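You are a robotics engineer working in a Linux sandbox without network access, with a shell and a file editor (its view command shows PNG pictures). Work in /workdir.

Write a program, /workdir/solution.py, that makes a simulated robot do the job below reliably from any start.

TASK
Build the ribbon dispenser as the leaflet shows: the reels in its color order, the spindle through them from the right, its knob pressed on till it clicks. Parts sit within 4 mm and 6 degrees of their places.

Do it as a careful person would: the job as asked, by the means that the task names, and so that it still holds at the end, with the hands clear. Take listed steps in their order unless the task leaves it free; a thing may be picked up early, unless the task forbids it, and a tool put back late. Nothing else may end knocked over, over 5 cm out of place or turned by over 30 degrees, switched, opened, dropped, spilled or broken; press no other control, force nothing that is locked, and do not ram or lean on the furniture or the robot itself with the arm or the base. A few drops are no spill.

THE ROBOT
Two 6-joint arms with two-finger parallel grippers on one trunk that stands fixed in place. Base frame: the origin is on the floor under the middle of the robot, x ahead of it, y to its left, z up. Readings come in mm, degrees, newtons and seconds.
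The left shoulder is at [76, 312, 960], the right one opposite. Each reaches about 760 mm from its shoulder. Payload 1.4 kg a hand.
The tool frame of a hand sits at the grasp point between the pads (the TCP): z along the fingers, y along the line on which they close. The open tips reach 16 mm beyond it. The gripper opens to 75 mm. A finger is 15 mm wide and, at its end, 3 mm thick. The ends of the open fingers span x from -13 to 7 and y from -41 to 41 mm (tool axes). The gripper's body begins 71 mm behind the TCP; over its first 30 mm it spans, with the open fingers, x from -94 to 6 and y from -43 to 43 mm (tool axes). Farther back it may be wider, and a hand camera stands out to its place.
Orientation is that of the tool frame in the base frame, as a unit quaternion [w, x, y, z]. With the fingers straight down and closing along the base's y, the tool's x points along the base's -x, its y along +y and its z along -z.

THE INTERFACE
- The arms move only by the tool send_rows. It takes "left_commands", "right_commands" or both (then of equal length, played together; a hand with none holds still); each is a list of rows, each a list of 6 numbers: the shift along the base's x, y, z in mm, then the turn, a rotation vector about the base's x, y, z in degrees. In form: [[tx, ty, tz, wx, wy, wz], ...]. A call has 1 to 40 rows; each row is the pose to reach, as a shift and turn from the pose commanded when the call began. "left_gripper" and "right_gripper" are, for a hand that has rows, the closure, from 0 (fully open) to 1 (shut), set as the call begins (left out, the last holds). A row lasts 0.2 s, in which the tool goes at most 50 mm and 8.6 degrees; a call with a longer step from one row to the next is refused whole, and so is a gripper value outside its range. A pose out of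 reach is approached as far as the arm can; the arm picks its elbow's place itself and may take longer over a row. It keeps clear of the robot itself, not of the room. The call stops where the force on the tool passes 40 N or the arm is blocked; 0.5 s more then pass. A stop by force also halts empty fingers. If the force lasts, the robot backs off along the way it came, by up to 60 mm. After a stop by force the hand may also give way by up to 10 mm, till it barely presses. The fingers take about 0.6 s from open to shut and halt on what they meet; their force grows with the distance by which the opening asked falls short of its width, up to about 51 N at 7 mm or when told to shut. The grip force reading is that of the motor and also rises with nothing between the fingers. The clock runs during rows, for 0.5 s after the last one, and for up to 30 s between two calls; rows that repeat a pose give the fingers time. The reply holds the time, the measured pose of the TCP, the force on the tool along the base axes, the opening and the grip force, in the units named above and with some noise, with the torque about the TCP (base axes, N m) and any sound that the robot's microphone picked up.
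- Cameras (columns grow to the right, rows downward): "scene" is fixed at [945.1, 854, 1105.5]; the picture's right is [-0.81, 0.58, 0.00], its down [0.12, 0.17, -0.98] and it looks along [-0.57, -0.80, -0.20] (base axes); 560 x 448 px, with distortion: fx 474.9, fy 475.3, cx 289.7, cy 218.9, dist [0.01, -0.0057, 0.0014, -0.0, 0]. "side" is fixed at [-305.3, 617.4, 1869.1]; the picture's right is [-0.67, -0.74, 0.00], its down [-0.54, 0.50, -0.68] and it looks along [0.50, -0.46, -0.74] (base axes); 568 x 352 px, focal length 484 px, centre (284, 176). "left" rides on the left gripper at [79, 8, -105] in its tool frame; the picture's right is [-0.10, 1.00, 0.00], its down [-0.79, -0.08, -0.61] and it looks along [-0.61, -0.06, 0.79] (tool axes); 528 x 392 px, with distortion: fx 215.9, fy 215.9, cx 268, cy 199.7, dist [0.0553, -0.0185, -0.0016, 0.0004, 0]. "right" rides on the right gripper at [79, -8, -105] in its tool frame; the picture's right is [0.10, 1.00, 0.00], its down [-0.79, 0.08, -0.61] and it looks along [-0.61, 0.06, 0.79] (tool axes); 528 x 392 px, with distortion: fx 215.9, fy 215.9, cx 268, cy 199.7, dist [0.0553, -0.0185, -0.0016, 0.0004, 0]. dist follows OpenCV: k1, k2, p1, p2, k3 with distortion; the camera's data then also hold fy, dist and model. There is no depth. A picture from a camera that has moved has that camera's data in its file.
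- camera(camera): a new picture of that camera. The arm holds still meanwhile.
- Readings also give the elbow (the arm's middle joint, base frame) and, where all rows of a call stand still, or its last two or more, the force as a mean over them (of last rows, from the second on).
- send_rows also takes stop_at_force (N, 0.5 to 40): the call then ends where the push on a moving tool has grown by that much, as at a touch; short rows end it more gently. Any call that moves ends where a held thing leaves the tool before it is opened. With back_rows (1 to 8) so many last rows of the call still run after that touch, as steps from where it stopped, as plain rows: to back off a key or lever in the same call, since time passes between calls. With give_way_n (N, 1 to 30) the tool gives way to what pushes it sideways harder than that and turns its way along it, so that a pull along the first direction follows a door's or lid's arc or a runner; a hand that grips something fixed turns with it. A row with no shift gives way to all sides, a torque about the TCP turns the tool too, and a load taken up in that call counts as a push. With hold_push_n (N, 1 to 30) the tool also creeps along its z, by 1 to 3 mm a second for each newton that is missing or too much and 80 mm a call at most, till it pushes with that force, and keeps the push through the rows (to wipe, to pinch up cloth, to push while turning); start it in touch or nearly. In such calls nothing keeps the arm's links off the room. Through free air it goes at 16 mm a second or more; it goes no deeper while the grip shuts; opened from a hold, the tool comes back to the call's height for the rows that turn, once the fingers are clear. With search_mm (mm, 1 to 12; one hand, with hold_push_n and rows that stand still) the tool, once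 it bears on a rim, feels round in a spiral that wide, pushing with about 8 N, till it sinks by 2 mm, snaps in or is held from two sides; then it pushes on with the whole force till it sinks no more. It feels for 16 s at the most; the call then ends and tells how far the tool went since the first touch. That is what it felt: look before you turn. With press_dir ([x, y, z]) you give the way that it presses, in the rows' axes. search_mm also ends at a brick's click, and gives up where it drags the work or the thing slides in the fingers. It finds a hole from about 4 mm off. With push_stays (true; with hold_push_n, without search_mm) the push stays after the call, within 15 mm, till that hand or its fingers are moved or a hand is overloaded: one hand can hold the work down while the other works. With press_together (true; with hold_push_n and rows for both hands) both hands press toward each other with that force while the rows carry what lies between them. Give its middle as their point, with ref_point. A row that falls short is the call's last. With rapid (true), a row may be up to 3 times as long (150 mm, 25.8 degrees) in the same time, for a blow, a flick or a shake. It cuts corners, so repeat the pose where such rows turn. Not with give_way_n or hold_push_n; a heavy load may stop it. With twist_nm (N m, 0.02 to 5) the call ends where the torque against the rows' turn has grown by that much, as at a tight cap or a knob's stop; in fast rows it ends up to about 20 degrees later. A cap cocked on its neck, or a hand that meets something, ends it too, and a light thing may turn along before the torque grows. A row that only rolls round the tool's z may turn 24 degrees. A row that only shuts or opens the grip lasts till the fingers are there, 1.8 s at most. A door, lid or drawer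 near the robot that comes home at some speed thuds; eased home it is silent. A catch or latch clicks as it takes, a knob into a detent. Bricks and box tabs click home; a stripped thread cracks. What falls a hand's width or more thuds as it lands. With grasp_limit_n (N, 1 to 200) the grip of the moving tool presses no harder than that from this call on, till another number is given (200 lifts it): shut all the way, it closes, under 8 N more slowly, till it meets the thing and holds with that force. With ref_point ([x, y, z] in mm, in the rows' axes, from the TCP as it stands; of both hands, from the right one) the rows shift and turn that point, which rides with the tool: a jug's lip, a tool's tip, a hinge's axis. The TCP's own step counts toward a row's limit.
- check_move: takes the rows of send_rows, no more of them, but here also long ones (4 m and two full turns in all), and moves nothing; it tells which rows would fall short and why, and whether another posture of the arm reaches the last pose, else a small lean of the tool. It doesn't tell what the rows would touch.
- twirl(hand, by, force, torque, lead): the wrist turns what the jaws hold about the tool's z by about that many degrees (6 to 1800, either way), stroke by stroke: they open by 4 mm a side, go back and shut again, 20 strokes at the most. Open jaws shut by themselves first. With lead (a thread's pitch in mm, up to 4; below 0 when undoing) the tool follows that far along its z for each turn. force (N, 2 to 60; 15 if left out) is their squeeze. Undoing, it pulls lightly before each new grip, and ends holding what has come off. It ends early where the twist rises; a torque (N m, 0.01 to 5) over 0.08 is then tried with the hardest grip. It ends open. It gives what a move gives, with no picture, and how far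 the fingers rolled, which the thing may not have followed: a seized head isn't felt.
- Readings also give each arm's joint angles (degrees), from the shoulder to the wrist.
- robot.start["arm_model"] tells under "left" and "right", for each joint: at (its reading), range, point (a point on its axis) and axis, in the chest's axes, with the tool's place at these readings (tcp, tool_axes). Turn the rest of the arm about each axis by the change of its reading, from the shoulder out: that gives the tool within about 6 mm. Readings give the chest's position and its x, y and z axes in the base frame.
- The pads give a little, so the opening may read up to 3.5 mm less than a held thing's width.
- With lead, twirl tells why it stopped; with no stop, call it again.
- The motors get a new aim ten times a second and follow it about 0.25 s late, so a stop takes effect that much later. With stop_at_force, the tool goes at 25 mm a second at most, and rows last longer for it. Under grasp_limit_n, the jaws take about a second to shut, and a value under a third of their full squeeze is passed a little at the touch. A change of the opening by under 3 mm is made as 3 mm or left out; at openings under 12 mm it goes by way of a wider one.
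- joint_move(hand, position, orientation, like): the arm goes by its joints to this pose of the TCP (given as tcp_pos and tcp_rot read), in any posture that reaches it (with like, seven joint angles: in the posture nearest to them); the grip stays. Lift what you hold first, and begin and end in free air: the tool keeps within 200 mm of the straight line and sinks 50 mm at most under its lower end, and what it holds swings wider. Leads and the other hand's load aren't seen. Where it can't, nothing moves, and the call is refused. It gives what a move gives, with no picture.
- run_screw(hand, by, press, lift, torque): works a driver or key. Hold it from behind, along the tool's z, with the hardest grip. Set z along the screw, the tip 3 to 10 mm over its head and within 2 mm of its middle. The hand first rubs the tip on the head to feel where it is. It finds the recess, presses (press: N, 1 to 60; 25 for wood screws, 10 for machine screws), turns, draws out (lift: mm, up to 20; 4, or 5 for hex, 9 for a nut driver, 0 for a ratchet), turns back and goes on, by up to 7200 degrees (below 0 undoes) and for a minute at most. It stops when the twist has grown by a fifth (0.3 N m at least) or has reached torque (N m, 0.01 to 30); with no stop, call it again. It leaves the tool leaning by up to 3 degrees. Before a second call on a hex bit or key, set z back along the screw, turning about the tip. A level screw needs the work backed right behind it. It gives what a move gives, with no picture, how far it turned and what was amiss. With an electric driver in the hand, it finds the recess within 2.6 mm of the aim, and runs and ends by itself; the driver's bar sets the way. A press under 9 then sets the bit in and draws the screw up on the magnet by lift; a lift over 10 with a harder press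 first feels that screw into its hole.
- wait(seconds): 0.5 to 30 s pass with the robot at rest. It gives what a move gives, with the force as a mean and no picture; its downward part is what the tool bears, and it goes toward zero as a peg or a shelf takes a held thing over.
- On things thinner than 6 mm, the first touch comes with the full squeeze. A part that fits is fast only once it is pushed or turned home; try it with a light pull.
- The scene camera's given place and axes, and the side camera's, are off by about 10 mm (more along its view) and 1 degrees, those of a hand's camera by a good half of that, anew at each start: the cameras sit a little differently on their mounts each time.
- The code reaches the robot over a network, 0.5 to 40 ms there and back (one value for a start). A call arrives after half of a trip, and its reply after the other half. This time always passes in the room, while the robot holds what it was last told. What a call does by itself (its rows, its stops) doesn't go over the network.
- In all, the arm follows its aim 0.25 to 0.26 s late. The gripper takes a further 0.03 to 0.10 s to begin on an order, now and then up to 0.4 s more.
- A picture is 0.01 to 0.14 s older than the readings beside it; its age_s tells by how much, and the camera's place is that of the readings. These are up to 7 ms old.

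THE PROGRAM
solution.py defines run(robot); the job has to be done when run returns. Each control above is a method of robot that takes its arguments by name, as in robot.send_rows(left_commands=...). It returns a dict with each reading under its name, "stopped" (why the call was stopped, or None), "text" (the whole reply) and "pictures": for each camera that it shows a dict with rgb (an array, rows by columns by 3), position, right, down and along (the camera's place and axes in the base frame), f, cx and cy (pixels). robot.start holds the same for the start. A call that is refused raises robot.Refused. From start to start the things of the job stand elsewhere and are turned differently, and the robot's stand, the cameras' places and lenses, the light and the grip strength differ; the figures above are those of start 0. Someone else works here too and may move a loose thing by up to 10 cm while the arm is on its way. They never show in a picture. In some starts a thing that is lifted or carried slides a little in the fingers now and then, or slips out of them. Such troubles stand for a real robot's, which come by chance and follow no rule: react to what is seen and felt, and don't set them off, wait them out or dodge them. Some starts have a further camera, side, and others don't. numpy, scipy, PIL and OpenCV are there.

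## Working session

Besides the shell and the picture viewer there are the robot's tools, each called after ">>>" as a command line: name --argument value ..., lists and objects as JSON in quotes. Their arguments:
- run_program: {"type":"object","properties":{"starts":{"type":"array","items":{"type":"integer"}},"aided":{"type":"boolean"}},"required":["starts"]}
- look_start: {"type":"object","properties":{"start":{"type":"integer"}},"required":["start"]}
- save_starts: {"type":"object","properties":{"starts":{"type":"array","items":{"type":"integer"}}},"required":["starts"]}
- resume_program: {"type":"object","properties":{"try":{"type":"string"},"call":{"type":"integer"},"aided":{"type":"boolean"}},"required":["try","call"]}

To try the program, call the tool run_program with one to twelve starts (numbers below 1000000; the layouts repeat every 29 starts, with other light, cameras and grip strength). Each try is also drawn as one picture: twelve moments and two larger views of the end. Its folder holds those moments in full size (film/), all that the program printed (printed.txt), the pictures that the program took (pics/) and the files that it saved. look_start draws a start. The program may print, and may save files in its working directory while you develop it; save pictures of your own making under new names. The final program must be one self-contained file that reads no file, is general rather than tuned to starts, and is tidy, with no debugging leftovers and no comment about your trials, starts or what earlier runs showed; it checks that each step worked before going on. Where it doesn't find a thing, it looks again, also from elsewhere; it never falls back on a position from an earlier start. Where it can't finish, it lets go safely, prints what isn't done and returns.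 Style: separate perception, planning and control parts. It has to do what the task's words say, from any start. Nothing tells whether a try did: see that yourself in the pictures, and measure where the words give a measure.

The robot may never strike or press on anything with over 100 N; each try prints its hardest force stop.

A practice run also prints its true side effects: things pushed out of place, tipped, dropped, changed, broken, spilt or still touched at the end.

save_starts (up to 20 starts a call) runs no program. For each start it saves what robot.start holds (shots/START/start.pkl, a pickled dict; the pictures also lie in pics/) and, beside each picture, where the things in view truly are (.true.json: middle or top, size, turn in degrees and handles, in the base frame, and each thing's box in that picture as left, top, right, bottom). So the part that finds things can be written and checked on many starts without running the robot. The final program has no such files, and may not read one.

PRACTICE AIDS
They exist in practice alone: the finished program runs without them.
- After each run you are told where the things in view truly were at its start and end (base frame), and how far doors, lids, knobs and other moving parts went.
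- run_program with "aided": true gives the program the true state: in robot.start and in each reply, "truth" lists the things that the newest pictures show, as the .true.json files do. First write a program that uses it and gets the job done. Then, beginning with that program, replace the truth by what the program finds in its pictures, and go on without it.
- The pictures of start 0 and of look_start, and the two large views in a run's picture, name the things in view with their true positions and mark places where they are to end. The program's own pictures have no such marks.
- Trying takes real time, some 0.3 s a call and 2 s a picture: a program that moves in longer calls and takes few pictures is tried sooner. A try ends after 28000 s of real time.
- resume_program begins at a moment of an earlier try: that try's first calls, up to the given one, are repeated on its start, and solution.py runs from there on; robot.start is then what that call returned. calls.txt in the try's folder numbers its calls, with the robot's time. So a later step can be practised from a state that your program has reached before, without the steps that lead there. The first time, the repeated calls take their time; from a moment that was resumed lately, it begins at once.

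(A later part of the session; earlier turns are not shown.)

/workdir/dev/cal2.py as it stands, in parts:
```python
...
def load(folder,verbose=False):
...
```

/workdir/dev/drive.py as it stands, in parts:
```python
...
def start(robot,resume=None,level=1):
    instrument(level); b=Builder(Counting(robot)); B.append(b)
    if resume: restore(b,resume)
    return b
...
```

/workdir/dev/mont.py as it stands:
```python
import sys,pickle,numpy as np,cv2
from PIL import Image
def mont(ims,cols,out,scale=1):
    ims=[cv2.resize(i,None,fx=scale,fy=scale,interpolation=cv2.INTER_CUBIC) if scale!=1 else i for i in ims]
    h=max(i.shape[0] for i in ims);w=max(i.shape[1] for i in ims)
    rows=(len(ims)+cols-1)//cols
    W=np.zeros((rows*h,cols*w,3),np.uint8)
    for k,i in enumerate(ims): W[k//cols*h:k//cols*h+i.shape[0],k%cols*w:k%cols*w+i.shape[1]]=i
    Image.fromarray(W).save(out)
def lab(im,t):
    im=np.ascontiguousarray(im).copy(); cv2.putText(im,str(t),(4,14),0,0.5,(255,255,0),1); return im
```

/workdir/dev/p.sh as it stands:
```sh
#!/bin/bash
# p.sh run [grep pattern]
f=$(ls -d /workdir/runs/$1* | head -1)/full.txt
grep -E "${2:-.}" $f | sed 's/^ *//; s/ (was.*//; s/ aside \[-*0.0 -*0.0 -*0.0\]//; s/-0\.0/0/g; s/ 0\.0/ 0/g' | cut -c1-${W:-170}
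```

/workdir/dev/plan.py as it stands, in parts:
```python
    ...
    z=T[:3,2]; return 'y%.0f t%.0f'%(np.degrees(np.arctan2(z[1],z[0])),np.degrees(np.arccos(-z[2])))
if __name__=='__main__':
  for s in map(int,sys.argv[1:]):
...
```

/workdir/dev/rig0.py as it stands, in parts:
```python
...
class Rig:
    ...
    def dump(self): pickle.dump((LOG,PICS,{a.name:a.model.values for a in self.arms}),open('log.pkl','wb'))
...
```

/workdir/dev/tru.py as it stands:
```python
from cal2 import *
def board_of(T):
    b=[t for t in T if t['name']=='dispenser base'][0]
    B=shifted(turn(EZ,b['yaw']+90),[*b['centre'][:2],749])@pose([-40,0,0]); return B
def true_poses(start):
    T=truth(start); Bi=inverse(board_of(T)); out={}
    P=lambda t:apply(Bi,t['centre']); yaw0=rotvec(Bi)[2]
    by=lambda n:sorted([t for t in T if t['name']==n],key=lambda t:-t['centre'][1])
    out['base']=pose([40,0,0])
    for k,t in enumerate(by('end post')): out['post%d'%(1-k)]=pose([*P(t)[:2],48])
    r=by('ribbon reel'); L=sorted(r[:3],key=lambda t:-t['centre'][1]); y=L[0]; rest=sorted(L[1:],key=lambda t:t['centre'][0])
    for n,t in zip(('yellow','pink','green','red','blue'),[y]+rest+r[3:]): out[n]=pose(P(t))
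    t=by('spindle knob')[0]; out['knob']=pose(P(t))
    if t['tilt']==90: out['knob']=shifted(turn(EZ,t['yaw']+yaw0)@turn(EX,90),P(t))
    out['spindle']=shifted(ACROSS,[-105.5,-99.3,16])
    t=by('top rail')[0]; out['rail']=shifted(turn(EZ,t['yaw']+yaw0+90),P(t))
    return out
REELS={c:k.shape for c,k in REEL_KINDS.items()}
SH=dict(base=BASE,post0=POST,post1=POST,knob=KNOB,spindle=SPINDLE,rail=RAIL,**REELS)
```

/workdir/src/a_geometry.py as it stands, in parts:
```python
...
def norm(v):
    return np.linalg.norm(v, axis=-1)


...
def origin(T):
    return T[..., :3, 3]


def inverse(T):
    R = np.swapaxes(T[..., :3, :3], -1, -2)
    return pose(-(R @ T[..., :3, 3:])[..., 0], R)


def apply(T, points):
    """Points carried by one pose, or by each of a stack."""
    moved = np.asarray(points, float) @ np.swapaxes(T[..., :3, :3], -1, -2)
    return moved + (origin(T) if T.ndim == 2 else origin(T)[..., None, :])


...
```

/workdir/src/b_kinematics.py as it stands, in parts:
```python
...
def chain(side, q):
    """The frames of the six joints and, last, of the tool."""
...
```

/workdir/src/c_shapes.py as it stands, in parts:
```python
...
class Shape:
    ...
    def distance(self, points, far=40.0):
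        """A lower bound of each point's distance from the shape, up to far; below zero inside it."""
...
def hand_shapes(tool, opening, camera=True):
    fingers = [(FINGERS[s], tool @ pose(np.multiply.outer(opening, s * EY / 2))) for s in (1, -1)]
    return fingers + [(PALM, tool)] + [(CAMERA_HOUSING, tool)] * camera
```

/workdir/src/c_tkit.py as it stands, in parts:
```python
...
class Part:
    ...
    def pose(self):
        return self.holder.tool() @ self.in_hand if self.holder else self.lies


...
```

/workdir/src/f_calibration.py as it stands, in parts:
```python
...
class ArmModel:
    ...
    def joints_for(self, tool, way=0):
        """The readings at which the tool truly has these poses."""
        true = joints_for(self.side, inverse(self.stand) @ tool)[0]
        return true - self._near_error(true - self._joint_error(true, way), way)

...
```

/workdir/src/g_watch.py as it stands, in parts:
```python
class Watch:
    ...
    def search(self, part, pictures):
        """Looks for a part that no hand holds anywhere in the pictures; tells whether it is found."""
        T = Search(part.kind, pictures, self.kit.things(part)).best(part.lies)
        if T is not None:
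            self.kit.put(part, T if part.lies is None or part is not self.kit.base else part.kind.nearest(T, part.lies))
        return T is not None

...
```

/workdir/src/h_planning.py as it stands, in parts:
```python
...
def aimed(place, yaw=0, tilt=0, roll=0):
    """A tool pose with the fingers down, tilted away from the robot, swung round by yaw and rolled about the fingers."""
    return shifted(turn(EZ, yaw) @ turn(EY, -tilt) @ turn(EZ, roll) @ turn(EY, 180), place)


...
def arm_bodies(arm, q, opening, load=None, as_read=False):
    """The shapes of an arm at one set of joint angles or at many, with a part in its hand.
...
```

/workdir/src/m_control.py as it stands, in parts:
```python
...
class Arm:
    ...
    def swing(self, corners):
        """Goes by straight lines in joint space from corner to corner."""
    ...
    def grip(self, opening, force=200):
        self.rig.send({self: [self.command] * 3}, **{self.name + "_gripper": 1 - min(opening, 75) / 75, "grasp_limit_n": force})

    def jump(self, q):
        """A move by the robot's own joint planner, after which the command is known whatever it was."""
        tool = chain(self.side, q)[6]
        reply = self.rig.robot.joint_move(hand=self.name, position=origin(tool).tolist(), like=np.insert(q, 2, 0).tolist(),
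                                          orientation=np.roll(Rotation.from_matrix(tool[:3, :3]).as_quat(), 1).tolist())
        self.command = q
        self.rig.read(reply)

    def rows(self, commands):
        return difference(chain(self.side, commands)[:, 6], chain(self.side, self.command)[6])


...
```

```bash
cd /workdir; for s in 0 8 9 13 17 23; do echo "== $s"; dev/p.sh 031_start$s '^[a-z]|PLAN|NOT|stopped' | sed '/PLAN spindle/,$d' | cut -c1-130; done
```

```text
== 0
[40] PLAN right post: left w12 yaw-0 tilt60 direct cost 0.8  0.2s
[77] PLAN left post: left w12 yaw-0 tilt50 direct cost 0  0.1s
[110] PLAN red reel: right w56 yaw46 tilt0 air to left w22 at [-66.1 90.6 131.0] cost 4.2  0.9s
[132] PLAN red reel: left w22 yaw-58 tilt31 direct cost 3.6  0.1s
[148] PLAN yellow reel: left w56 yaw-27 tilt0 air to right w22 at [-91.6 108.8 138.5] cost 2.2  0.8s
[158] stopped in row 9 (left hand): the held thing left the tool; the commanded pose is now the measured one
yellow reel: a move ended early (stopped in row 9 (left hand): the held thing left the tool; the commanded pose is now the measure
[167] PLAN yellow reel: left w56 yaw27 tilt0 air to right w22 at [-52.5 160.9 103.4] cost 2.1  0.9s
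[188] PLAN yellow reel: right w22 yaw21 tilt74 direct cost 0.6  0.1s
[207] PLAN blue reel: right w56 yaw55 tilt0 air to left w22 at [-100.0 -27.5 107.0] cost 2.7  0.8s
[232] PLAN blue reel: left w22 yaw-75 tilt23 direct cost 1.3  0.1s
[247] PLAN pink reel: left w56 yaw-58 tilt0 air to right w22 at [-100.0 37.0 172.5] cost 2.7  1.2s
[271] PLAN pink reel: right w22 yaw-5 tilt76 direct cost 1.0  0.1s
[297] PLAN green reel: left w56 yaw-11 tilt0 air to right w22 at [-100.0 134.8 124.6] cost 4.9  1.0s
[317] PLAN green reel: right w22 yaw73 tilt27 air to left w22 at [-100.0 127.6 147.8] cost 5.0  0.5s
[332] PLAN green reel: left w22 yaw-67 tilt40 direct cost 3.4  0.1s
green reel: the green reel can't be seated as it is held
[339] PLAN green reel: left w22 yaw0 tilt59 air to right w22 at [-100.0 82.9 111.7] cost 5.1  0.6s
[353] PLAN green reel: right w22 yaw86 tilt47 air to left w22 at [-100.0 -40.5 164.5] cost 5.2  0.5s
[365] PLAN green reel: left w22 yaw-110 tilt69 direct cost 3.1  0.1s
== 8
[40] PLAN right post: left w12 yaw-0 tilt50 mat to right w12 at [-60.0 160.0 48.0] cost 4.2  0.8s
[56] PLAN right post: right w12 yaw20 tilt50 direct cost 0  0.1s
[87] PLAN left post: left w12 yaw0 tilt50 direct cost 0  0.1s
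[115] PLAN red reel: right w56 yaw23 tilt0 air to left w22 at [-100.0 -35.1 134.1] cost 4.2  0.8s
[139] PLAN red reel: left w22 yaw-24 tilt73 direct cost 2.4  0.1s
[157] PLAN yellow reel: left w56 yaw-22 tilt0 air to right w22 at [-100.0 55.4 145.8] cost 2.6  0.8s
[178] PLAN yellow reel: right w22 yaw84 tilt28 direct cost 1.2  0.1s
[194] PLAN blue reel: right w56 yaw-14 tilt0 air to left w22 at [-100.0 -8.6 106.0] cost 2.8  0.8s
[216] PLAN blue reel: left w22 yaw-78 tilt52 direct cost 1.2  0.1s
[233] PLAN pink reel: left w56 yaw-49 tilt0 air to right w22 at [-100.0 111.0 99.2] cost 2.3  0.8s
[259] PLAN pink reel: right w22 yaw75 tilt31 direct cost 1.2  0s
[278] PLAN green reel: left w56 yaw-54 tilt0 air to right w22 at [-100.0 81.0 128.9] cost 4.9  0.7s
[300] PLAN green reel: right w22 yaw44 tilt23 direct cost 2.7  0s
== 9
[40] PLAN right post: right w12 yaw-0 tilt60 direct cost 0.8  0.1s
[65] PLAN left post: left w12 yaw-0 tilt50 direct cost 0  0.1s
[98] PLAN red reel: right w56 yaw13 tilt0 air to left w22 at [-73.4 51.8 118.5] cost 3.8  0.8s
[121] PLAN red reel: left w22 yaw-81 tilt35 direct cost 3.0  0.1s
[138] PLAN yellow reel: left w56 yaw-10 tilt0 air to right w22 at [-100.0 209.0 101.3] cost 2.1  0.9s
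[160] PLAN yellow reel: right w22 yaw47 tilt67 direct cost 0.6  0.1s
[177] PLAN blue reel: right w56 yaw52 tilt15 air to left w22 at [-62.7 112.4 192.4] cost 3.8  1.0s
[200] PLAN blue reel: left w22 yaw-56 tilt34 direct cost 1.3  0.1s
[216] PLAN pink reel: left w56 yaw-74 tilt0 air to right w22 at [-100.0 269.1 105.7] cost 2.1  0.8s
[238] PLAN pink reel: right w22 yaw86 tilt30 direct cost 1.1  0s
[254] PLAN green reel: left w56 yaw-92 tilt15 air to right w22 at [-88.2 256.6 142.3] cost 5.1  0.7s
[275] PLAN green reel: right w22 yaw50 tilt69 direct cost 2.3  0s
== 13
[40] PLAN right post: left w12 yaw-0 tilt50 mat to right w12 at [-100.0 -160.0 48.0] cost 4.1  1.2s
[56] PLAN right post: right w12 yaw-40 tilt50 direct cost 0  0.1s
[93] PLAN left post: left w12 yaw-0 tilt50 direct cost 0  0.1s
[146] PLAN red reel: right w56 yaw35 tilt0 air to left w22 at [-100.0 55.6 136.1] cost 4.2  0.8s
[150] red reel NOT SURE
red reel: the red reel is 98 mm from where it was
[158] PLAN red reel: right w56 yaw-12 tilt0 air to left w22 at [-100.0 115.7 124.6] cost 4.2  0.9s
[181] PLAN red reel: left w22 yaw-91 tilt40 direct cost 2.7  0.1s
[198] PLAN yellow reel: left w56 yaw12 tilt0 air to right w22 at [-100.0 32.4 123.5] cost 2.5  0.8s
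[221] PLAN yellow reel: right w22 yaw75 tilt39 direct cost 1.2  0.1s
[238] PLAN blue reel: right w56 yaw-2 tilt0 air to left w22 at [-100.0 -34.4 126.5] cost 2.7  0.8s
[261] PLAN blue reel: left w22 yaw-83 tilt36 direct cost 1.2  0.1s
[278] PLAN pink reel: left w56 yaw-22 tilt0 air to right w22 at [-100.0 141.4 132.6] cost 3.1  1.0s
[303] PLAN pink reel: right w22 yaw44 tilt33 direct cost 1.1  0.1s
[320] PLAN green reel: left w56 yaw-86 tilt30 air to right w22 at [-100.0 89.8 104.1] cost 4.8  0.7s
[343] PLAN green reel: right w22 yaw95 tilt63 direct cost 2.3  0.1s
== 17
[40] PLAN right post: left w12 yaw-0 tilt30 mat to right w12 at [-60.0 120.0 48.0] cost 3.2  0.4s
[55] PLAN right post: right w12 yaw-20 tilt50 direct cost 0  0.1s
[85] PLAN left post: left w12 yaw-0 tilt50 direct cost 0  0.1s
[117] PLAN red reel: right w56 yaw28 tilt0 air to left w22 at [-100.0 170.0 164.3] cost 4.1  0.8s
[140] PLAN red reel: left w22 yaw-75 tilt33 direct cost 3.3  0s
[159] PLAN yellow reel: left w56 yaw-20 tilt0 air to right w22 at [-97.6 98.8 108.9] cost 2.0  0.8s
[183] PLAN yellow reel: right w22 yaw4 tilt59 direct cost 0.6  0.1s
[202] PLAN blue reel: right w56 yaw72 tilt0 air to left w22 at [-51.9 117.2 160.9] cost 3.2  0.9s
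[224] PLAN blue reel: left w22 yaw-73 tilt37 direct cost 1.2  0.1s
[241] PLAN pink reel: left w56 yaw-73 tilt0 air to right w22 at [-100.0 78.3 95.8] cost 2.0  1.1s
[261] PLAN pink reel: right w22 yaw19 tilt41 direct cost 0.8  0.1s
[281] PLAN green reel: left w56 yaw-31 tilt0 air to right w22 at [-100.0 161.5 165.0] cost 4.6  0.7s
[302] PLAN green reel: right w22 yaw84 tilt46 direct cost 3.4  0s
== 23
[40] PLAN right post: left w12 yaw0 tilt50 direct cost 0  0.1s
[73] PLAN left post: left w12 yaw-0 tilt50 direct cost 0  0.1s
[104] PLAN red reel: right w56 yaw79 tilt0 air to left w22 at [-40.5 -64.5 108.8] cost 3.7  0.9s
[126] PLAN red reel: left w22 yaw-10 tilt51 direct cost 2.3  0.1s
[146] PLAN yellow reel: left w56 yaw93 tilt0 air to right w22 at [-60.5 71.1 137.9] cost 2.2  0.9s
[167] PLAN yellow reel: right w22 yaw43 tilt61 direct cost 1.1  0.1s
[187] PLAN blue reel: right w56 yaw-43 tilt0 air to left w22 at [-16.2 30.2 137.7] cost 2.6  0.9s
[208] PLAN blue reel: left w22 yaw-33 tilt59 direct cost 1.1  0.1s
[226] PLAN pink reel: left w56 yaw71 tilt0 air to right w22 at [-54.0 81.5 139.4] cost 2.7  1.0s
pink reel: a move ended early (out of reach)
[242] PLAN pink reel: left w56 yaw-113 tilt67 air to right w22 at [-25.4 143.2 138.9] cost 2.2  0.7s
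[256] PLAN pink reel: right w22 yaw60 tilt31 direct cost 1.1  0.1s
[272] PLAN green reel: left w56 yaw-62 tilt0 air to right w22 at [-21.9 167.4 141.0] cost 4.4  0.9s
[293] PLAN green reel: right w22 yaw15 tilt69 direct cost 2.4  0.1s
green reel: a move ended early (out of reach)
[297] PLAN green reel: right w22 yaw-1 tilt45 direct cost 2.4  0.1s
green reel: a move ended early (out of reach)
[301] PLAN green reel: right w22 yaw-0 tilt45 direct cost 2.4  0.1s
green reel: a move ended early (out of reach)
[305] PLAN green reel: right w22 yaw-1 tilt45 direct cost 2.4  0.1s
green reel: a move ended early (out of reach)
[309] PLAN green reel: right w22 yaw-0 tilt45 direct cost 2.4  0.1s
green reel: a move ended early (out of reach)
[313] PLAN green reel: right w22 yaw-1 tilt45 direct cost 2.4  0.1s
green reel: a move ended early (out of reach)
[317] PLAN green reel: right w22 yaw-0 tilt45 direct cost 2.4  0.1s
green reel: a move ended early (out of reach)
[322] PLAN green reel: right w22 yaw-1 tilt45 direct cost 2.4  0.1s
green reel: a move ended early (out of reach)
while withdrawing: no place is found to lay the green reel down
calls 328 pictures 78 real 548
```

```bash
cd /workdir; cat > solution.py <<'E'
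import sys
sys.path.insert(0,'/workdir/dev')
from drive import *
import re
def run(robot):
    rig=Rig(robot); L,R=rig.arms; rnd=np.random.default_rng(int(robot.start['left_tcp_pos'][0])); out=[]
    rest=lambda a:joints_for(a.side,aimed([300,380*a.side,1020],0,15))[0]
    for a in rig.arms: a.jump(rest(a))
    def sample(a,lo,hi):
        while True:
            T=aimed(rnd.uniform(lo,hi),rnd.uniform(-100,100),rnd.uniform(0,80),rnd.uniform(-120,120)); q,room=joints_for(a.side,T)
            if room>8 and min(apply(T,s.corners)[:,2].min() for s,T in hand_shapes(T,75))>900: return q
    shown=0
    for k in range(7):
        try: R.swing([sample(R,[330,-60,960],[480,60,1020])])
        except Setback as e: print(e); continue
        if k==4: R.grip(25); L.grip(30)
        for j in range(22):
            q=sample(L,origin(chain(-1,R.q)[6])-[120,120,40],origin(chain(-1,R.q)[6])+[80,80,160])
            path=L.command+np.outer(np.linspace(.3,1,40),q-L.command)
            try: r=robot.check_move(left_commands=L.rows(path).tolist())
            except robot.Refused as e: print('refused',str(e)[:100]); continue
            if shown<3: print({k:(v if k!='text' else v[:700]) for k,v in r.items() if k not in('truth',)}); shown+=1
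            out.append(dict(path=path,q=R.q,command=R.command,text=r['text'],op=(L.opening,R.opening)))
    pickle.dump(out,open('guard.pkl','wb'))
E
```

```text
(no output)
```

>>> run_program --starts '[23,3]' --aided true

```text
start 23: the program ran to its end; ended at 48 s after 165 calls; force stops 0; side effects: none; picture: runs/032_start23/film.png
truly, at the start (base frame, mm): dispenser base middle [455.0, -40.0, 771.0], turned -90.0 degrees; end post middle [505.0, 160.0, 799.0], turned -90.0 degrees; end post middle [505.0, 240.0, 799.0], turned -90.0 degrees; ribbon reel middle [379.0, -237.0, 760.0], turned 55.0 degrees; ribbon reel middle [316.0, 323.0, 760.0], turned 25.0 degrees; ribbon reel middle [402.0, -379.0, 760.0], turned -33.0 degrees; ribbon reel middle [356.0, 116.0, 760.0], turned -118.0 degrees; ribbon reel middle [410.0, 210.0, 760.0], turned -122.0 degrees; reel spindle middle [309.0, -46.0, 765.0], turned -180.0 degrees; top rail middle [582.0, -363.0, 754.0], turned -41.0 degrees; spindle knob middle [233.0, -250.0, 751.0], turned -80.0 degrees; ribbon dispenser board middle [415.0, -40.0, 752.0], turned -90.0 degrees
truly, at the end (base frame, mm): dispenser base middle [455.0, -40.0, 771.0], turned -90.0 degrees; end post middle [505.0, 160.0, 799.0], turned -90.0 degrees; end post middle [505.0, 240.0, 799.0], turned -90.0 degrees; ribbon reel middle [379.0, -237.0, 760.0], turned 55.0 degrees; ribbon reel middle [316.0, 323.0, 760.0], turned 25.0 degrees; ribbon reel middle [402.0, -379.0, 760.0], turned -33.0 degrees; ribbon reel middle [356.0, 116.0, 760.0], turned -118.0 degrees; ribbon reel middle [410.0, 210.0, 760.0], turned -122.0 degrees; reel spindle middle [309.0, -46.0, 765.0], turned -180.0 degrees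; top rail middle [582.0, -363.0, 754.0], turned -41.0 degrees; spindle knob middle [233.0, -250.0, 751.0], turned -80.0 degrees; ribbon dispenser board middle [415.0, -40.0, 752.0], turned -90.0 degrees; ribbon dispenser leaflet middle [729.0, 8.0, 873.0], turned -101.0 degrees
{'stopped': None, 'text': 'left hand would fall short: row 29, 30, 31, 32, 33, 34, 35, 36, 37, 38, 39, 40 (row 29: the arm would meet the other arm; short by 6.0 mm and 1.0 degrees; no clear posture reaches the last pose from here; it does with the tool turned by [-10.0, -28.0, -2.0] degrees about the base axes)', 'left hand would fall short': 'row 29, 30, 31, 32, 33, 34, 35, 36, 37, 38, 39, 40 (row 29: the arm would meet the other arm; short by 6.0 mm and 1.0 degrees; no clear posture reaches the last pose from here; it does with the tool turned by [-10.0, -28.0, -2.0] degrees about the base axes)', 'pictures': {}}
{'stopped': None, 'text': 'every row is in reach', 'every row is in reach': '', 'pictures': {}}
{'stopped': None, 'text': 'left hand would fall short: row 22, 23, 24, 25, 26, 27, 28, 29, 30, 31, 32, 33, 34, 35, 36, 37, 38, 39, 40 (row 22: the arm would meet the other arm; short by 10.0 mm and 2.0 degrees; no clear posture reaches the last pose from here; it does with the tool turned by [12.0, -22.0, 16.0] degrees about the base axes)', 'left hand would fall short': 'row 22, 23, 24, 25, 26, 27, 28, 29, 30, 31, 32, 33, 34, 35, 36, 37, 38, 39, 40 (row 22: the arm would meet the other arm; short by 10.0 mm and 2.0 degrees; no clear posture reaches the last pose from here; it does with the tool turned by [12.0, -22.0, 16.0] degrees about the base axes)', 'pictures': {}}

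start 3: the program ran to its end; ended at 47 s after 165 calls; force stops 0; side effects: none; picture: runs/032_start3/film.png
truly, at the start (base frame, mm): dispenser base middle [450.0, 60.0, 771.0], turned -89.0 degrees; end post middle [498.0, 261.0, 799.0], turned -89.0 degrees; end post middle [498.0, 341.0, 799.0], turned -89.0 degrees; ribbon reel middle [381.0, -146.0, 760.0], turned 167.0 degrees; ribbon reel middle [318.0, 373.0, 760.0], turned -102.0 degrees; ribbon reel middle [395.0, -340.0, 760.0], turned -80.0 degrees; ribbon reel middle [348.0, 218.0, 760.0], turned 66.0 degrees; ribbon reel middle [403.0, 310.0, 760.0], turned -121.0 degrees; reel spindle middle [305.0, 53.0, 765.0], turned -179.0 degrees; top rail middle [513.0, -271.0, 763.0], turned 86.0 degrees; spindle knob middle [268.0, -233.0, 759.0], turned -18.0 degrees; ribbon dispenser board middle [410.0, 60.0, 752.0], turned -89.0 degrees
truly, at the end (base frame, mm): dispenser base middle [450.0, 60.0, 771.0], turned -89.0 degrees; end post middle [498.0, 261.0, 799.0], turned -89.0 degrees; end post middle [498.0, 341.0, 799.0], turned -89.0 degrees; ribbon reel middle [381.0, -146.0, 760.0], turned 167.0 degrees; ribbon reel middle [318.0, 373.0, 760.0], turned -102.0 degrees; ribbon reel middle [395.0, -340.0, 760.0], turned -80.0 degrees; ribbon reel middle [348.0, 218.0, 760.0], turned 66.0 degrees; ribbon reel middle [403.0, 310.0, 760.0], turned -121.0 degrees; reel spindle middle [305.0, 53.0, 765.0], turned -179.0 degrees; top rail middle [513.0, -271.0, 763.0], turned 86.0 degrees; spindle knob middle [268.0, -233.0, 759.0], turned -18.0 degrees; ribbon dispenser board middle [410.0, 60.0, 752.0], turned -89.0 degrees; ribbon dispenser leaflet middle [763.0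, 55.0, 873.0], turned -108.0 degrees
{'stopped': None, 'text': 'every row is in reach', 'every row is in reach': '', 'pictures': {}}
{'stopped': None, 'text': 'left hand would fall short: row 36, 37, 38, 39, 40 (row 36: the arm would meet the other arm; short by 9.0 mm and 2.0 degrees; no clear posture reaches the last pose from here)', 'left hand would fall short': 'row 36, 37, 38, 39, 40 (row 36: the arm would meet the other arm; short by 9.0 mm and 2.0 degrees; no clear posture reaches the last pose from here)', 'pictures': {}}
{'stopped': None, 'text': 'left hand would fall short: row 35, 36, 37, 38, 39, 40 (row 35: the arm would meet the other arm; short by 6.0 mm and 1.0 degrees; no clear posture reaches the last pose from here; it does with the tool turned by [-7.0, -13.0, 1.0] degrees about the base axes)', 'left hand would fall short': 'row 35, 36, 37, 38, 39, 40 (row 35: the arm would meet the other arm; short by 6.0 mm and 1.0 degrees; no clear posture reaches the last pose from here; it does with the tool turned by [-7.0, -13.0, 1.0] degrees about the base axes)', 'pictures': {}}
```

```bash
cd /workdir; cat > dev/gd.py <<'E'
from lib import *
import re,types,collections
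D=sum((pickle.load(open(f,'rb')) for f in glob.glob('/workdir/runs/032*/guard.pkl')),[])
L=types.SimpleNamespace(side=1); R=types.SimpleNamespace(side=-1); names='f1 f2 palm cam wrist fore'.split()
def table(q,d):
    A=arm_bodies(L,q[None],d['op'][0],as_read=True); Bb=arm_bodies(R,d['command'],d['op'][1],as_read=True)
    return np.array([[b.shape.distance(apply(inverse(b.pose)@a.pose[0],a.shape.cloud),200.).min() for b in Bb] for a in A])
print(collections.Counter(re.sub(r'[\d.]+','',re.search(r'\(row \d+: ([^;]*)',d['text']).group(1)) if '(row' in d['text'] else 'ok' for d in D))
hit=[];free=[]
for d in D:
    m=re.search(r'\(row (\d+): ([^;]*)',d['text'])
    if m and 'other arm' in m.group(2):
        k=int(m.group(1))-1
        if k>0: hit.append((table(d['path'][k-1],d),table(d['path'][k],d),d,k))
    elif not m: free.append(table(d['path'][-1],d))
by=collections.defaultdict(list)
for a,b,d,k in hit:
    i,j=np.unravel_index(b.argmin(),b.shape); by[tuple(sorted((names[i][:1] if i<2 else names[i],names[j][:1] if j<2 else names[j])))].append(round(b.min()))
for k,v in by.items(): print(k,sorted(v))
if __name__=='__main__': pickle.dump((hit,free),open('/tmp/gd.pkl','wb'))
E
python3 dev/gd.py
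```

```text
Counter({'the arm would meet the other arm': 214, 'ok': 94})
('f', 'palm') [-28, -28, -28, -28, -27, -27, -26, -26, -20, -20, -19, -19, -18, -15, -15, -15, -15, -15, -15, -15, -15, -15, -14, -14, -14, -14, -14, -14, -14, -13, -13, -12, -12, -12, -12, -12, -11, -11, -11, -11, -9, -8, -8, -7, -7, -7, -6, -6, -6, -6, -5, -4, -4, -4, -4, -3, -2, -2, -1, 1, 1, 2, 3, 5, 5, 6, 6, 7, 8, 9, 10, 13, 13, 14, 16, 26, 29, 31, 36, 39, 39, 46]
('f', 'f') [-8, -6, -6, -5, -3, -2, -2, 3, 3, 5, 7, 12, 20, 24, 24, 25, 26, 29, 31]
('f', 'wrist') [-4, 24, 25]
('palm', 'palm') [-29, -28, -23, -21, -18, -16, -15, -15, -15, -15, -15, -15, -15, -15, -14, -14, -14, -14, -14, -14, -13, -13, -13, -12, -10, -10, -5, -3, -3, -1, -1, 3, 4, 7, 10, 10, 12, 12, 13, 15, 15, 16, 17, 18, 19, 19, 24, 33, 35, 36, 45]
('palm', 'wrist') [-11, -7, -6, -6, 5, 15, 21, 23, 28, 35, 40, 41, 52, 54]
('cam', 'palm') [-27, -25, -25, -22, -22, -16, -15, -14, -13, -12, -11, -10, -9, -5, -5, -4, -1]
('wrist', 'wrist') [-10, 32]
('cam', 'wrist') [-23, -21, -19, -14, -12, -10, -7, -7, -3, 1, 1, 4, 4, 11, 16, 21, 22, 28]
('cam', 'cam') [-17, -12, -5, -4, 15]
('cam', 'f') [-19, -13, -7]
```

```bash
cd /workdir; cat > dev/gd2.py <<'E'
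from lib import *
from scipy.optimize import least_squares
hit,free=pickle.load(open('/tmp/gd.pkl','rb'))
qa=np.array([d['path'][k]*.5+d['path'][k-1]*.5 for _,_,d,k in hit]); qb=np.array([d['command'] for _,_,d,k in hit])
A,Bq=chain(1,qa),chain(-1,qb)
def pts(F,P):
    out=[];rad=[]
    s=np.linspace(0,1,15)[:,None,None]
    for (a,b,r) in P(F): out.append(a+s*(b-a)); rad+=[r]*15
    return np.concatenate(out).transpose(1,0,2),np.array(rad)
def gap(P):
    a,r=pts(A,P); b,_=pts(Bq,P)
    d=norm(a[:,:,None]-b[:,None])-r[:,None]-r[None]
    i=d.reshape(len(d),-1).argmin(1)
    return d.reshape(len(d),-1).min(1),i//len(r)//15,i%len(r)//15
def model(x):
    return lambda F:[(origin(F[:,2]),origin(F[:,3]),x[0]),(origin(F[:,3]),origin(F[:,4]),x[1]),(apply(F[:,6],[[x[2],0,x[3]]])[:,0],apply(F[:,6],[[x[4],0,x[5]]])[:,0],x[6])]
for x0 in ([45,45,-44,-166,0,-30,45],[45,45,-44,-166,-44,-30,45],[45,45,0,-166,0,-30,45]):
    r=least_squares(lambda x:gap(model(x))[0],x0,loss='soft_l1',f_scale=5); g,i,j=gap(model(r.x))
    print(r.x.round(),'pct',np.percentile(g,[1,5,25,50,75,95,99]).round(),np.bincount(i*3+j))
E
python3 dev/gd2.py
```

```text
[  45.   59.  -58. -169.  -18. -101.   59.] pct [-46. -28. -10.  -0.  12.  46.  63.] [  0   0   0   0   1  17   0  14 182]
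[  46.   67.  -27. -152.  -13.  -88.   54.] pct [-48. -26. -10.   0.  11.  47.  60.] [  0   0   0   0 111   6   0  59  38]
[  45.   67.  -24. -134.  -13.  -88.   54.] pct [-47. -26. -11.   0.  11.  47.  60.] [  0   0   0   0 112   6   0  58  38]
```

```bash
cd /workdir; cat > dev/gd3.py <<'E'
from lib import *
from scipy.optimize import least_squares
import re
hit,free=pickle.load(open('/tmp/gd.pkl','rb'))
q0=np.array([d['path'][k-1] for _,_,d,k in hit]);q1=np.array([d['path'][k] for _,_,d,k in hit]); qb=np.array([d['command'] for _,_,d,k in hit])
short=np.array([float(re.search(r'short by ([\d.]+)',d['text']).group(1)) for _,_,d,k in hit])
step=norm(origin(chain(1,q1)[:,6])-origin(chain(1,q0)[:,6])); print('step',np.percentile(step,[5,50,95]),'short',np.percentile(short,[5,50,95]))
qa=q1+(q0-q1)*np.clip(short/step,0,3)[:,None]
A,Bq=chain(1,qa),chain(-1,qb)
def P(F): return dict(elbow=origin(F[:,2]),mid=(origin(F[:,2])+origin(F[:,3]))/2,j4=origin(F[:,3]),j5=origin(F[:,4]),tcp=origin(F[:,6]),m=(origin(F[:,4])+origin(F[:,6]))/2,**{f'r{z}':apply(F[:,6],[[-44,0,-z]])[:,0] for z in(120,80,40,0)},**{f't{z}':apply(F[:,6],[[0,0,-z]])[:,0] for z in(120,80,40)})
a,b=P(A),P(Bq); out=[]
for i in a:
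    for j in b:
        d=np.sort(np.r_[norm(a[i]-b[j]),norm(a[j]-b[i])]); out.append((d[25]-d[1],i,j,d[[0,1,5,12,25,50]].round()))
for o in sorted(out,key=lambda o:o[0])[:14:1]: print(o)
def seg(p,q,r,s):
    t=np.linspace(0,1,21)[:,None,None]; u=(p+t*(q-p)).transpose(1,0,2); v=(r+t*(s-r)).transpose(1,0,2); return norm(u[:,:,None]-v[:,None]).min((1,2))
S=[('elbow','j4'),('j4','j5'),('j5','tcp'),('j5','r80'),('j5','r40'),('j4','tcp'),('elbow','j5'),('j5','r120'),('t120','tcp'),('t120','t40'),('j5','m')]; out=[]
for s in S:
    for t in S:
        d=np.sort(np.r_[seg(a[s[0]],a[s[1]],b[t[0]],b[t[1]]),seg(a[t[0]],a[t[1]],b[s[0]],b[s[1]])]); out.append((d[30]-d[1],s,t,d[[0,1,5,12,25,50,100]].round()))
for o in sorted(out,key=lambda o:o[0])[:10]: print(o)
E
python3 dev/gd3.py
```

```text
step [ 6.28  9.22 12.3 ] short [ 3.    7.5  13.35]
(np.float64(14.477044651691898), 'j5', 'j5', array([107., 107., 109., 117., 122., 125.]))
(np.float64(15.059268088803023), 'j5', 'r120', array([ 93.,  98., 101., 106., 113., 120.]))
(np.float64(15.059268088803023), 'r120', 'j5', array([ 93.,  98., 101., 106., 113., 120.]))
(np.float64(16.46410231113984), 'j5', 'r80', array([ 92.,  93.,  98., 103., 110., 118.]))
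(np.float64(16.46410231113984), 'r80', 'j5', array([ 92.,  93.,  98., 103., 110., 118.]))
(np.float64(23.331993305993787), 'r80', 'r40', array([24., 31., 36., 43., 54., 73.]))
(np.float64(23.331993305993787), 'r40', 'r80', array([24., 31., 36., 43., 54., 73.]))
(np.float64(23.624962482186895), 'r0', 't40', array([12., 26., 31., 41., 49., 68.]))
(np.float64(23.624962482186895), 't40', 'r0', array([12., 26., 31., 41., 49., 68.]))
(np.float64(24.66482241282906), 'm', 'm', array([54., 54., 62., 72., 78., 95.]))
(np.float64(24.930970172913163), 'j4', 'r80', array([134., 137., 147., 154., 162., 171.]))
(np.float64(24.930970172913163), 'r80', 'j4', array([134., 137., 147., 154., 162., 171.]))
(np.float64(25.110881522029555), 'r40', 'r40', array([16., 16., 18., 38., 41., 59.]))
(np.float64(25.28575288829056), 'j5', 'm', array([ 87.,  94., 110., 115., 119., 125.]))
(np.float64(17.90416562976121), ('j4', 'j5'), ('j5', 'r80'), array([ 81.,  91.,  96., 101., 107., 113., 124.]))
(np.float64(17.90416562976121), ('j5', 'r80'), ('j4', 'j5'), array([ 81.,  91.,  96., 101., 107., 113., 124.]))
(np.float64(19.715753432816214), ('j4', 'j5'), ('j5', 'r120'), array([ 81.,  93., 100., 106., 110., 119., 126.]))
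(np.float64(19.715753432816214), ('j5', 'r120'), ('j4', 'j5'), array([ 81.,  93., 100., 106., 110., 119., 126.]))
(np.float64(22.994346198046472), ('j5', 'r80'), ('elbow', 'j5'), array([ 80.,  85.,  96., 101., 107., 113., 123.]))
(np.float64(22.994346198046472), ('elbow', 'j5'), ('j5', 'r80'), array([ 80.,  85.,  96., 101., 107., 113., 123.]))
(np.float64(26.60671651349901), ('j5', 'r120'), ('j5', 'r120'), array([ 71.,  71.,  76.,  84.,  97., 103., 115.]))
(np.float64(27.349253505981274), ('j5', 'r40'), ('j5', 'r120'), array([ 41.,  49.,  56.,  66.,  72.,  89., 103.]))
(np.float64(27.349253505981274), ('j5', 'r120'), ('j5', 'r40'), array([ 41.,  49.,  56.,  66.,  72.,  89., 103.]))
(np.float64(28.08698911968159), ('j5', 'r120'), ('j5', 'm'), array([ 52.,  64.,  76.,  81.,  90., 100., 112.]))
```

```bash
cd /workdir; cat >> dev/gd3.py <<'E'
print('---')
def both(s,t): return np.minimum(seg(a[s[0]],a[s[1]],b[t[0]],b[t[1]]),seg(a[t[0]],a[t[1]],b[s[0]],b[s[1]]))
for h in ('r120','r80','r40','r0','m','tcp','t40'):
    d=np.minimum(both(('j5',h),('j4','j5')),both(('j5',h),('elbow','j4'))); print(h,np.percentile(d,[0,2,10,25,50,75,90,95,98,100]).round())
    d=both(('j5',h),('j5',h)); print('   hh',np.percentile(d,[0,2,10,25,50,75,90,95,98,100]).round())
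d=np.minimum(both(('j5','r80'),('j4','j5')),both(('j5','r80'),('elbow','j4')))
for k in np.argsort(-d)[:25]: print(d[k].round(),hit[k][1].min().round(),np.unravel_index(hit[k][1].argmin(),(6,6))[0],np.unravel_index(hit[k][1].argmin(),(6,6))[1],norm(a['tcp'][k]-b['tcp'][k]).round(),short[k],hit[k][2]['op'])
E
python3 dev/gd3.py | sed -n '/---/,$p'
```

```text
---
r120 [ 81.  99. 113. 123. 132. 149. 166. 180. 199. 218.]
   hh [ 71.  81. 102. 116. 127. 145. 164. 173. 191. 217.]
r80 [ 81.  96. 106. 118. 128. 141. 155. 165. 186. 212.]
   hh [ 32.  53.  73.  95. 118. 135. 149. 158. 173. 205.]
r40 [ 72.  91. 101. 115. 127. 139. 151. 163. 172. 212.]
   hh [  2.  28.  47.  78. 111. 128. 141. 151. 158. 197.]
r0 [ 48.  82. 100. 114. 127. 139. 151. 160. 172. 212.]
   hh [  3.  12.  31.  64. 102. 126. 139. 146. 156. 192.]
m [ 81. 105. 114. 123. 131. 143. 158. 167. 178. 191.]
   hh [ 54.  70.  91. 108. 125. 140. 152. 164. 170. 190.]
tcp [ 66.  89. 109. 121. 129. 140. 151. 165. 174. 182.]
   hh [  6.  22.  44.  85. 114. 131. 147. 154. 160. 172.]
t40 [ 81.  90. 109. 121. 129. 142. 154. 166. 175. 184.]
   hh [ 28.  42.  69. 101. 121. 134. 151. 163. 169. 176.]
212.0 28.0 3 4 179.0 5.0 (29.7, 25.4)
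202.0 4.0 3 4 68.0 10.0 (29.7, 25.4)
200.0 22.0 3 4 194.0 4.0 (29.7, 25.4)
191.0 4.0 3 4 182.0 6.0 (29.7, 25.4)
189.0 31.0 0 1 140.0 8.0 (75.0, 75.0)
177.0 12.0 0 1 125.0 15.0 (75.0, 75.0)
175.0 26.0 1 1 151.0 4.0 (75.0, 75.0)
174.0 24.0 1 1 134.0 4.0 (75.0, 75.0)
172.0 13.0 2 2 122.0 6.0 (29.7, 25.4)
171.0 15.0 3 3 136.0 8.0 (75.0, 75.0)
168.0 -1.0 3 2 146.0 9.0 (75.0, 75.0)
163.0 1.0 3 4 153.0 8.0 (29.7, 25.4)
163.0 -5.0 3 3 136.0 9.0 (75.0, 75.0)
162.0 -3.0 3 4 140.0 9.0 (75.0, 75.0)
161.0 -8.0 1 2 113.0 4.0 (75.0, 75.0)
159.0 -14.0 3 4 168.0 6.0 (29.7, 25.4)
159.0 10.0 1 2 146.0 4.0 (29.7, 25.4)
159.0 39.0 1 2 186.0 4.0 (29.7, 25.4)
158.0 52.0 2 4 234.0 4.0 (29.7, 25.4)
157.0 31.0 1 2 172.0 9.0 (29.7, 25.4)
155.0 1.0 3 4 165.0 12.0 (75.0, 75.0)
155.0 39.0 1 2 217.0 4.0 (29.7, 25.4)
155.0 -7.0 3 4 158.0 11.0 (30.0, 24.9)
154.0 25.0 1 1 156.0 9.0 (75.0, 75.0)
154.0 -15.0 1 2 88.0 3.0 (75.0, 75.0)
```

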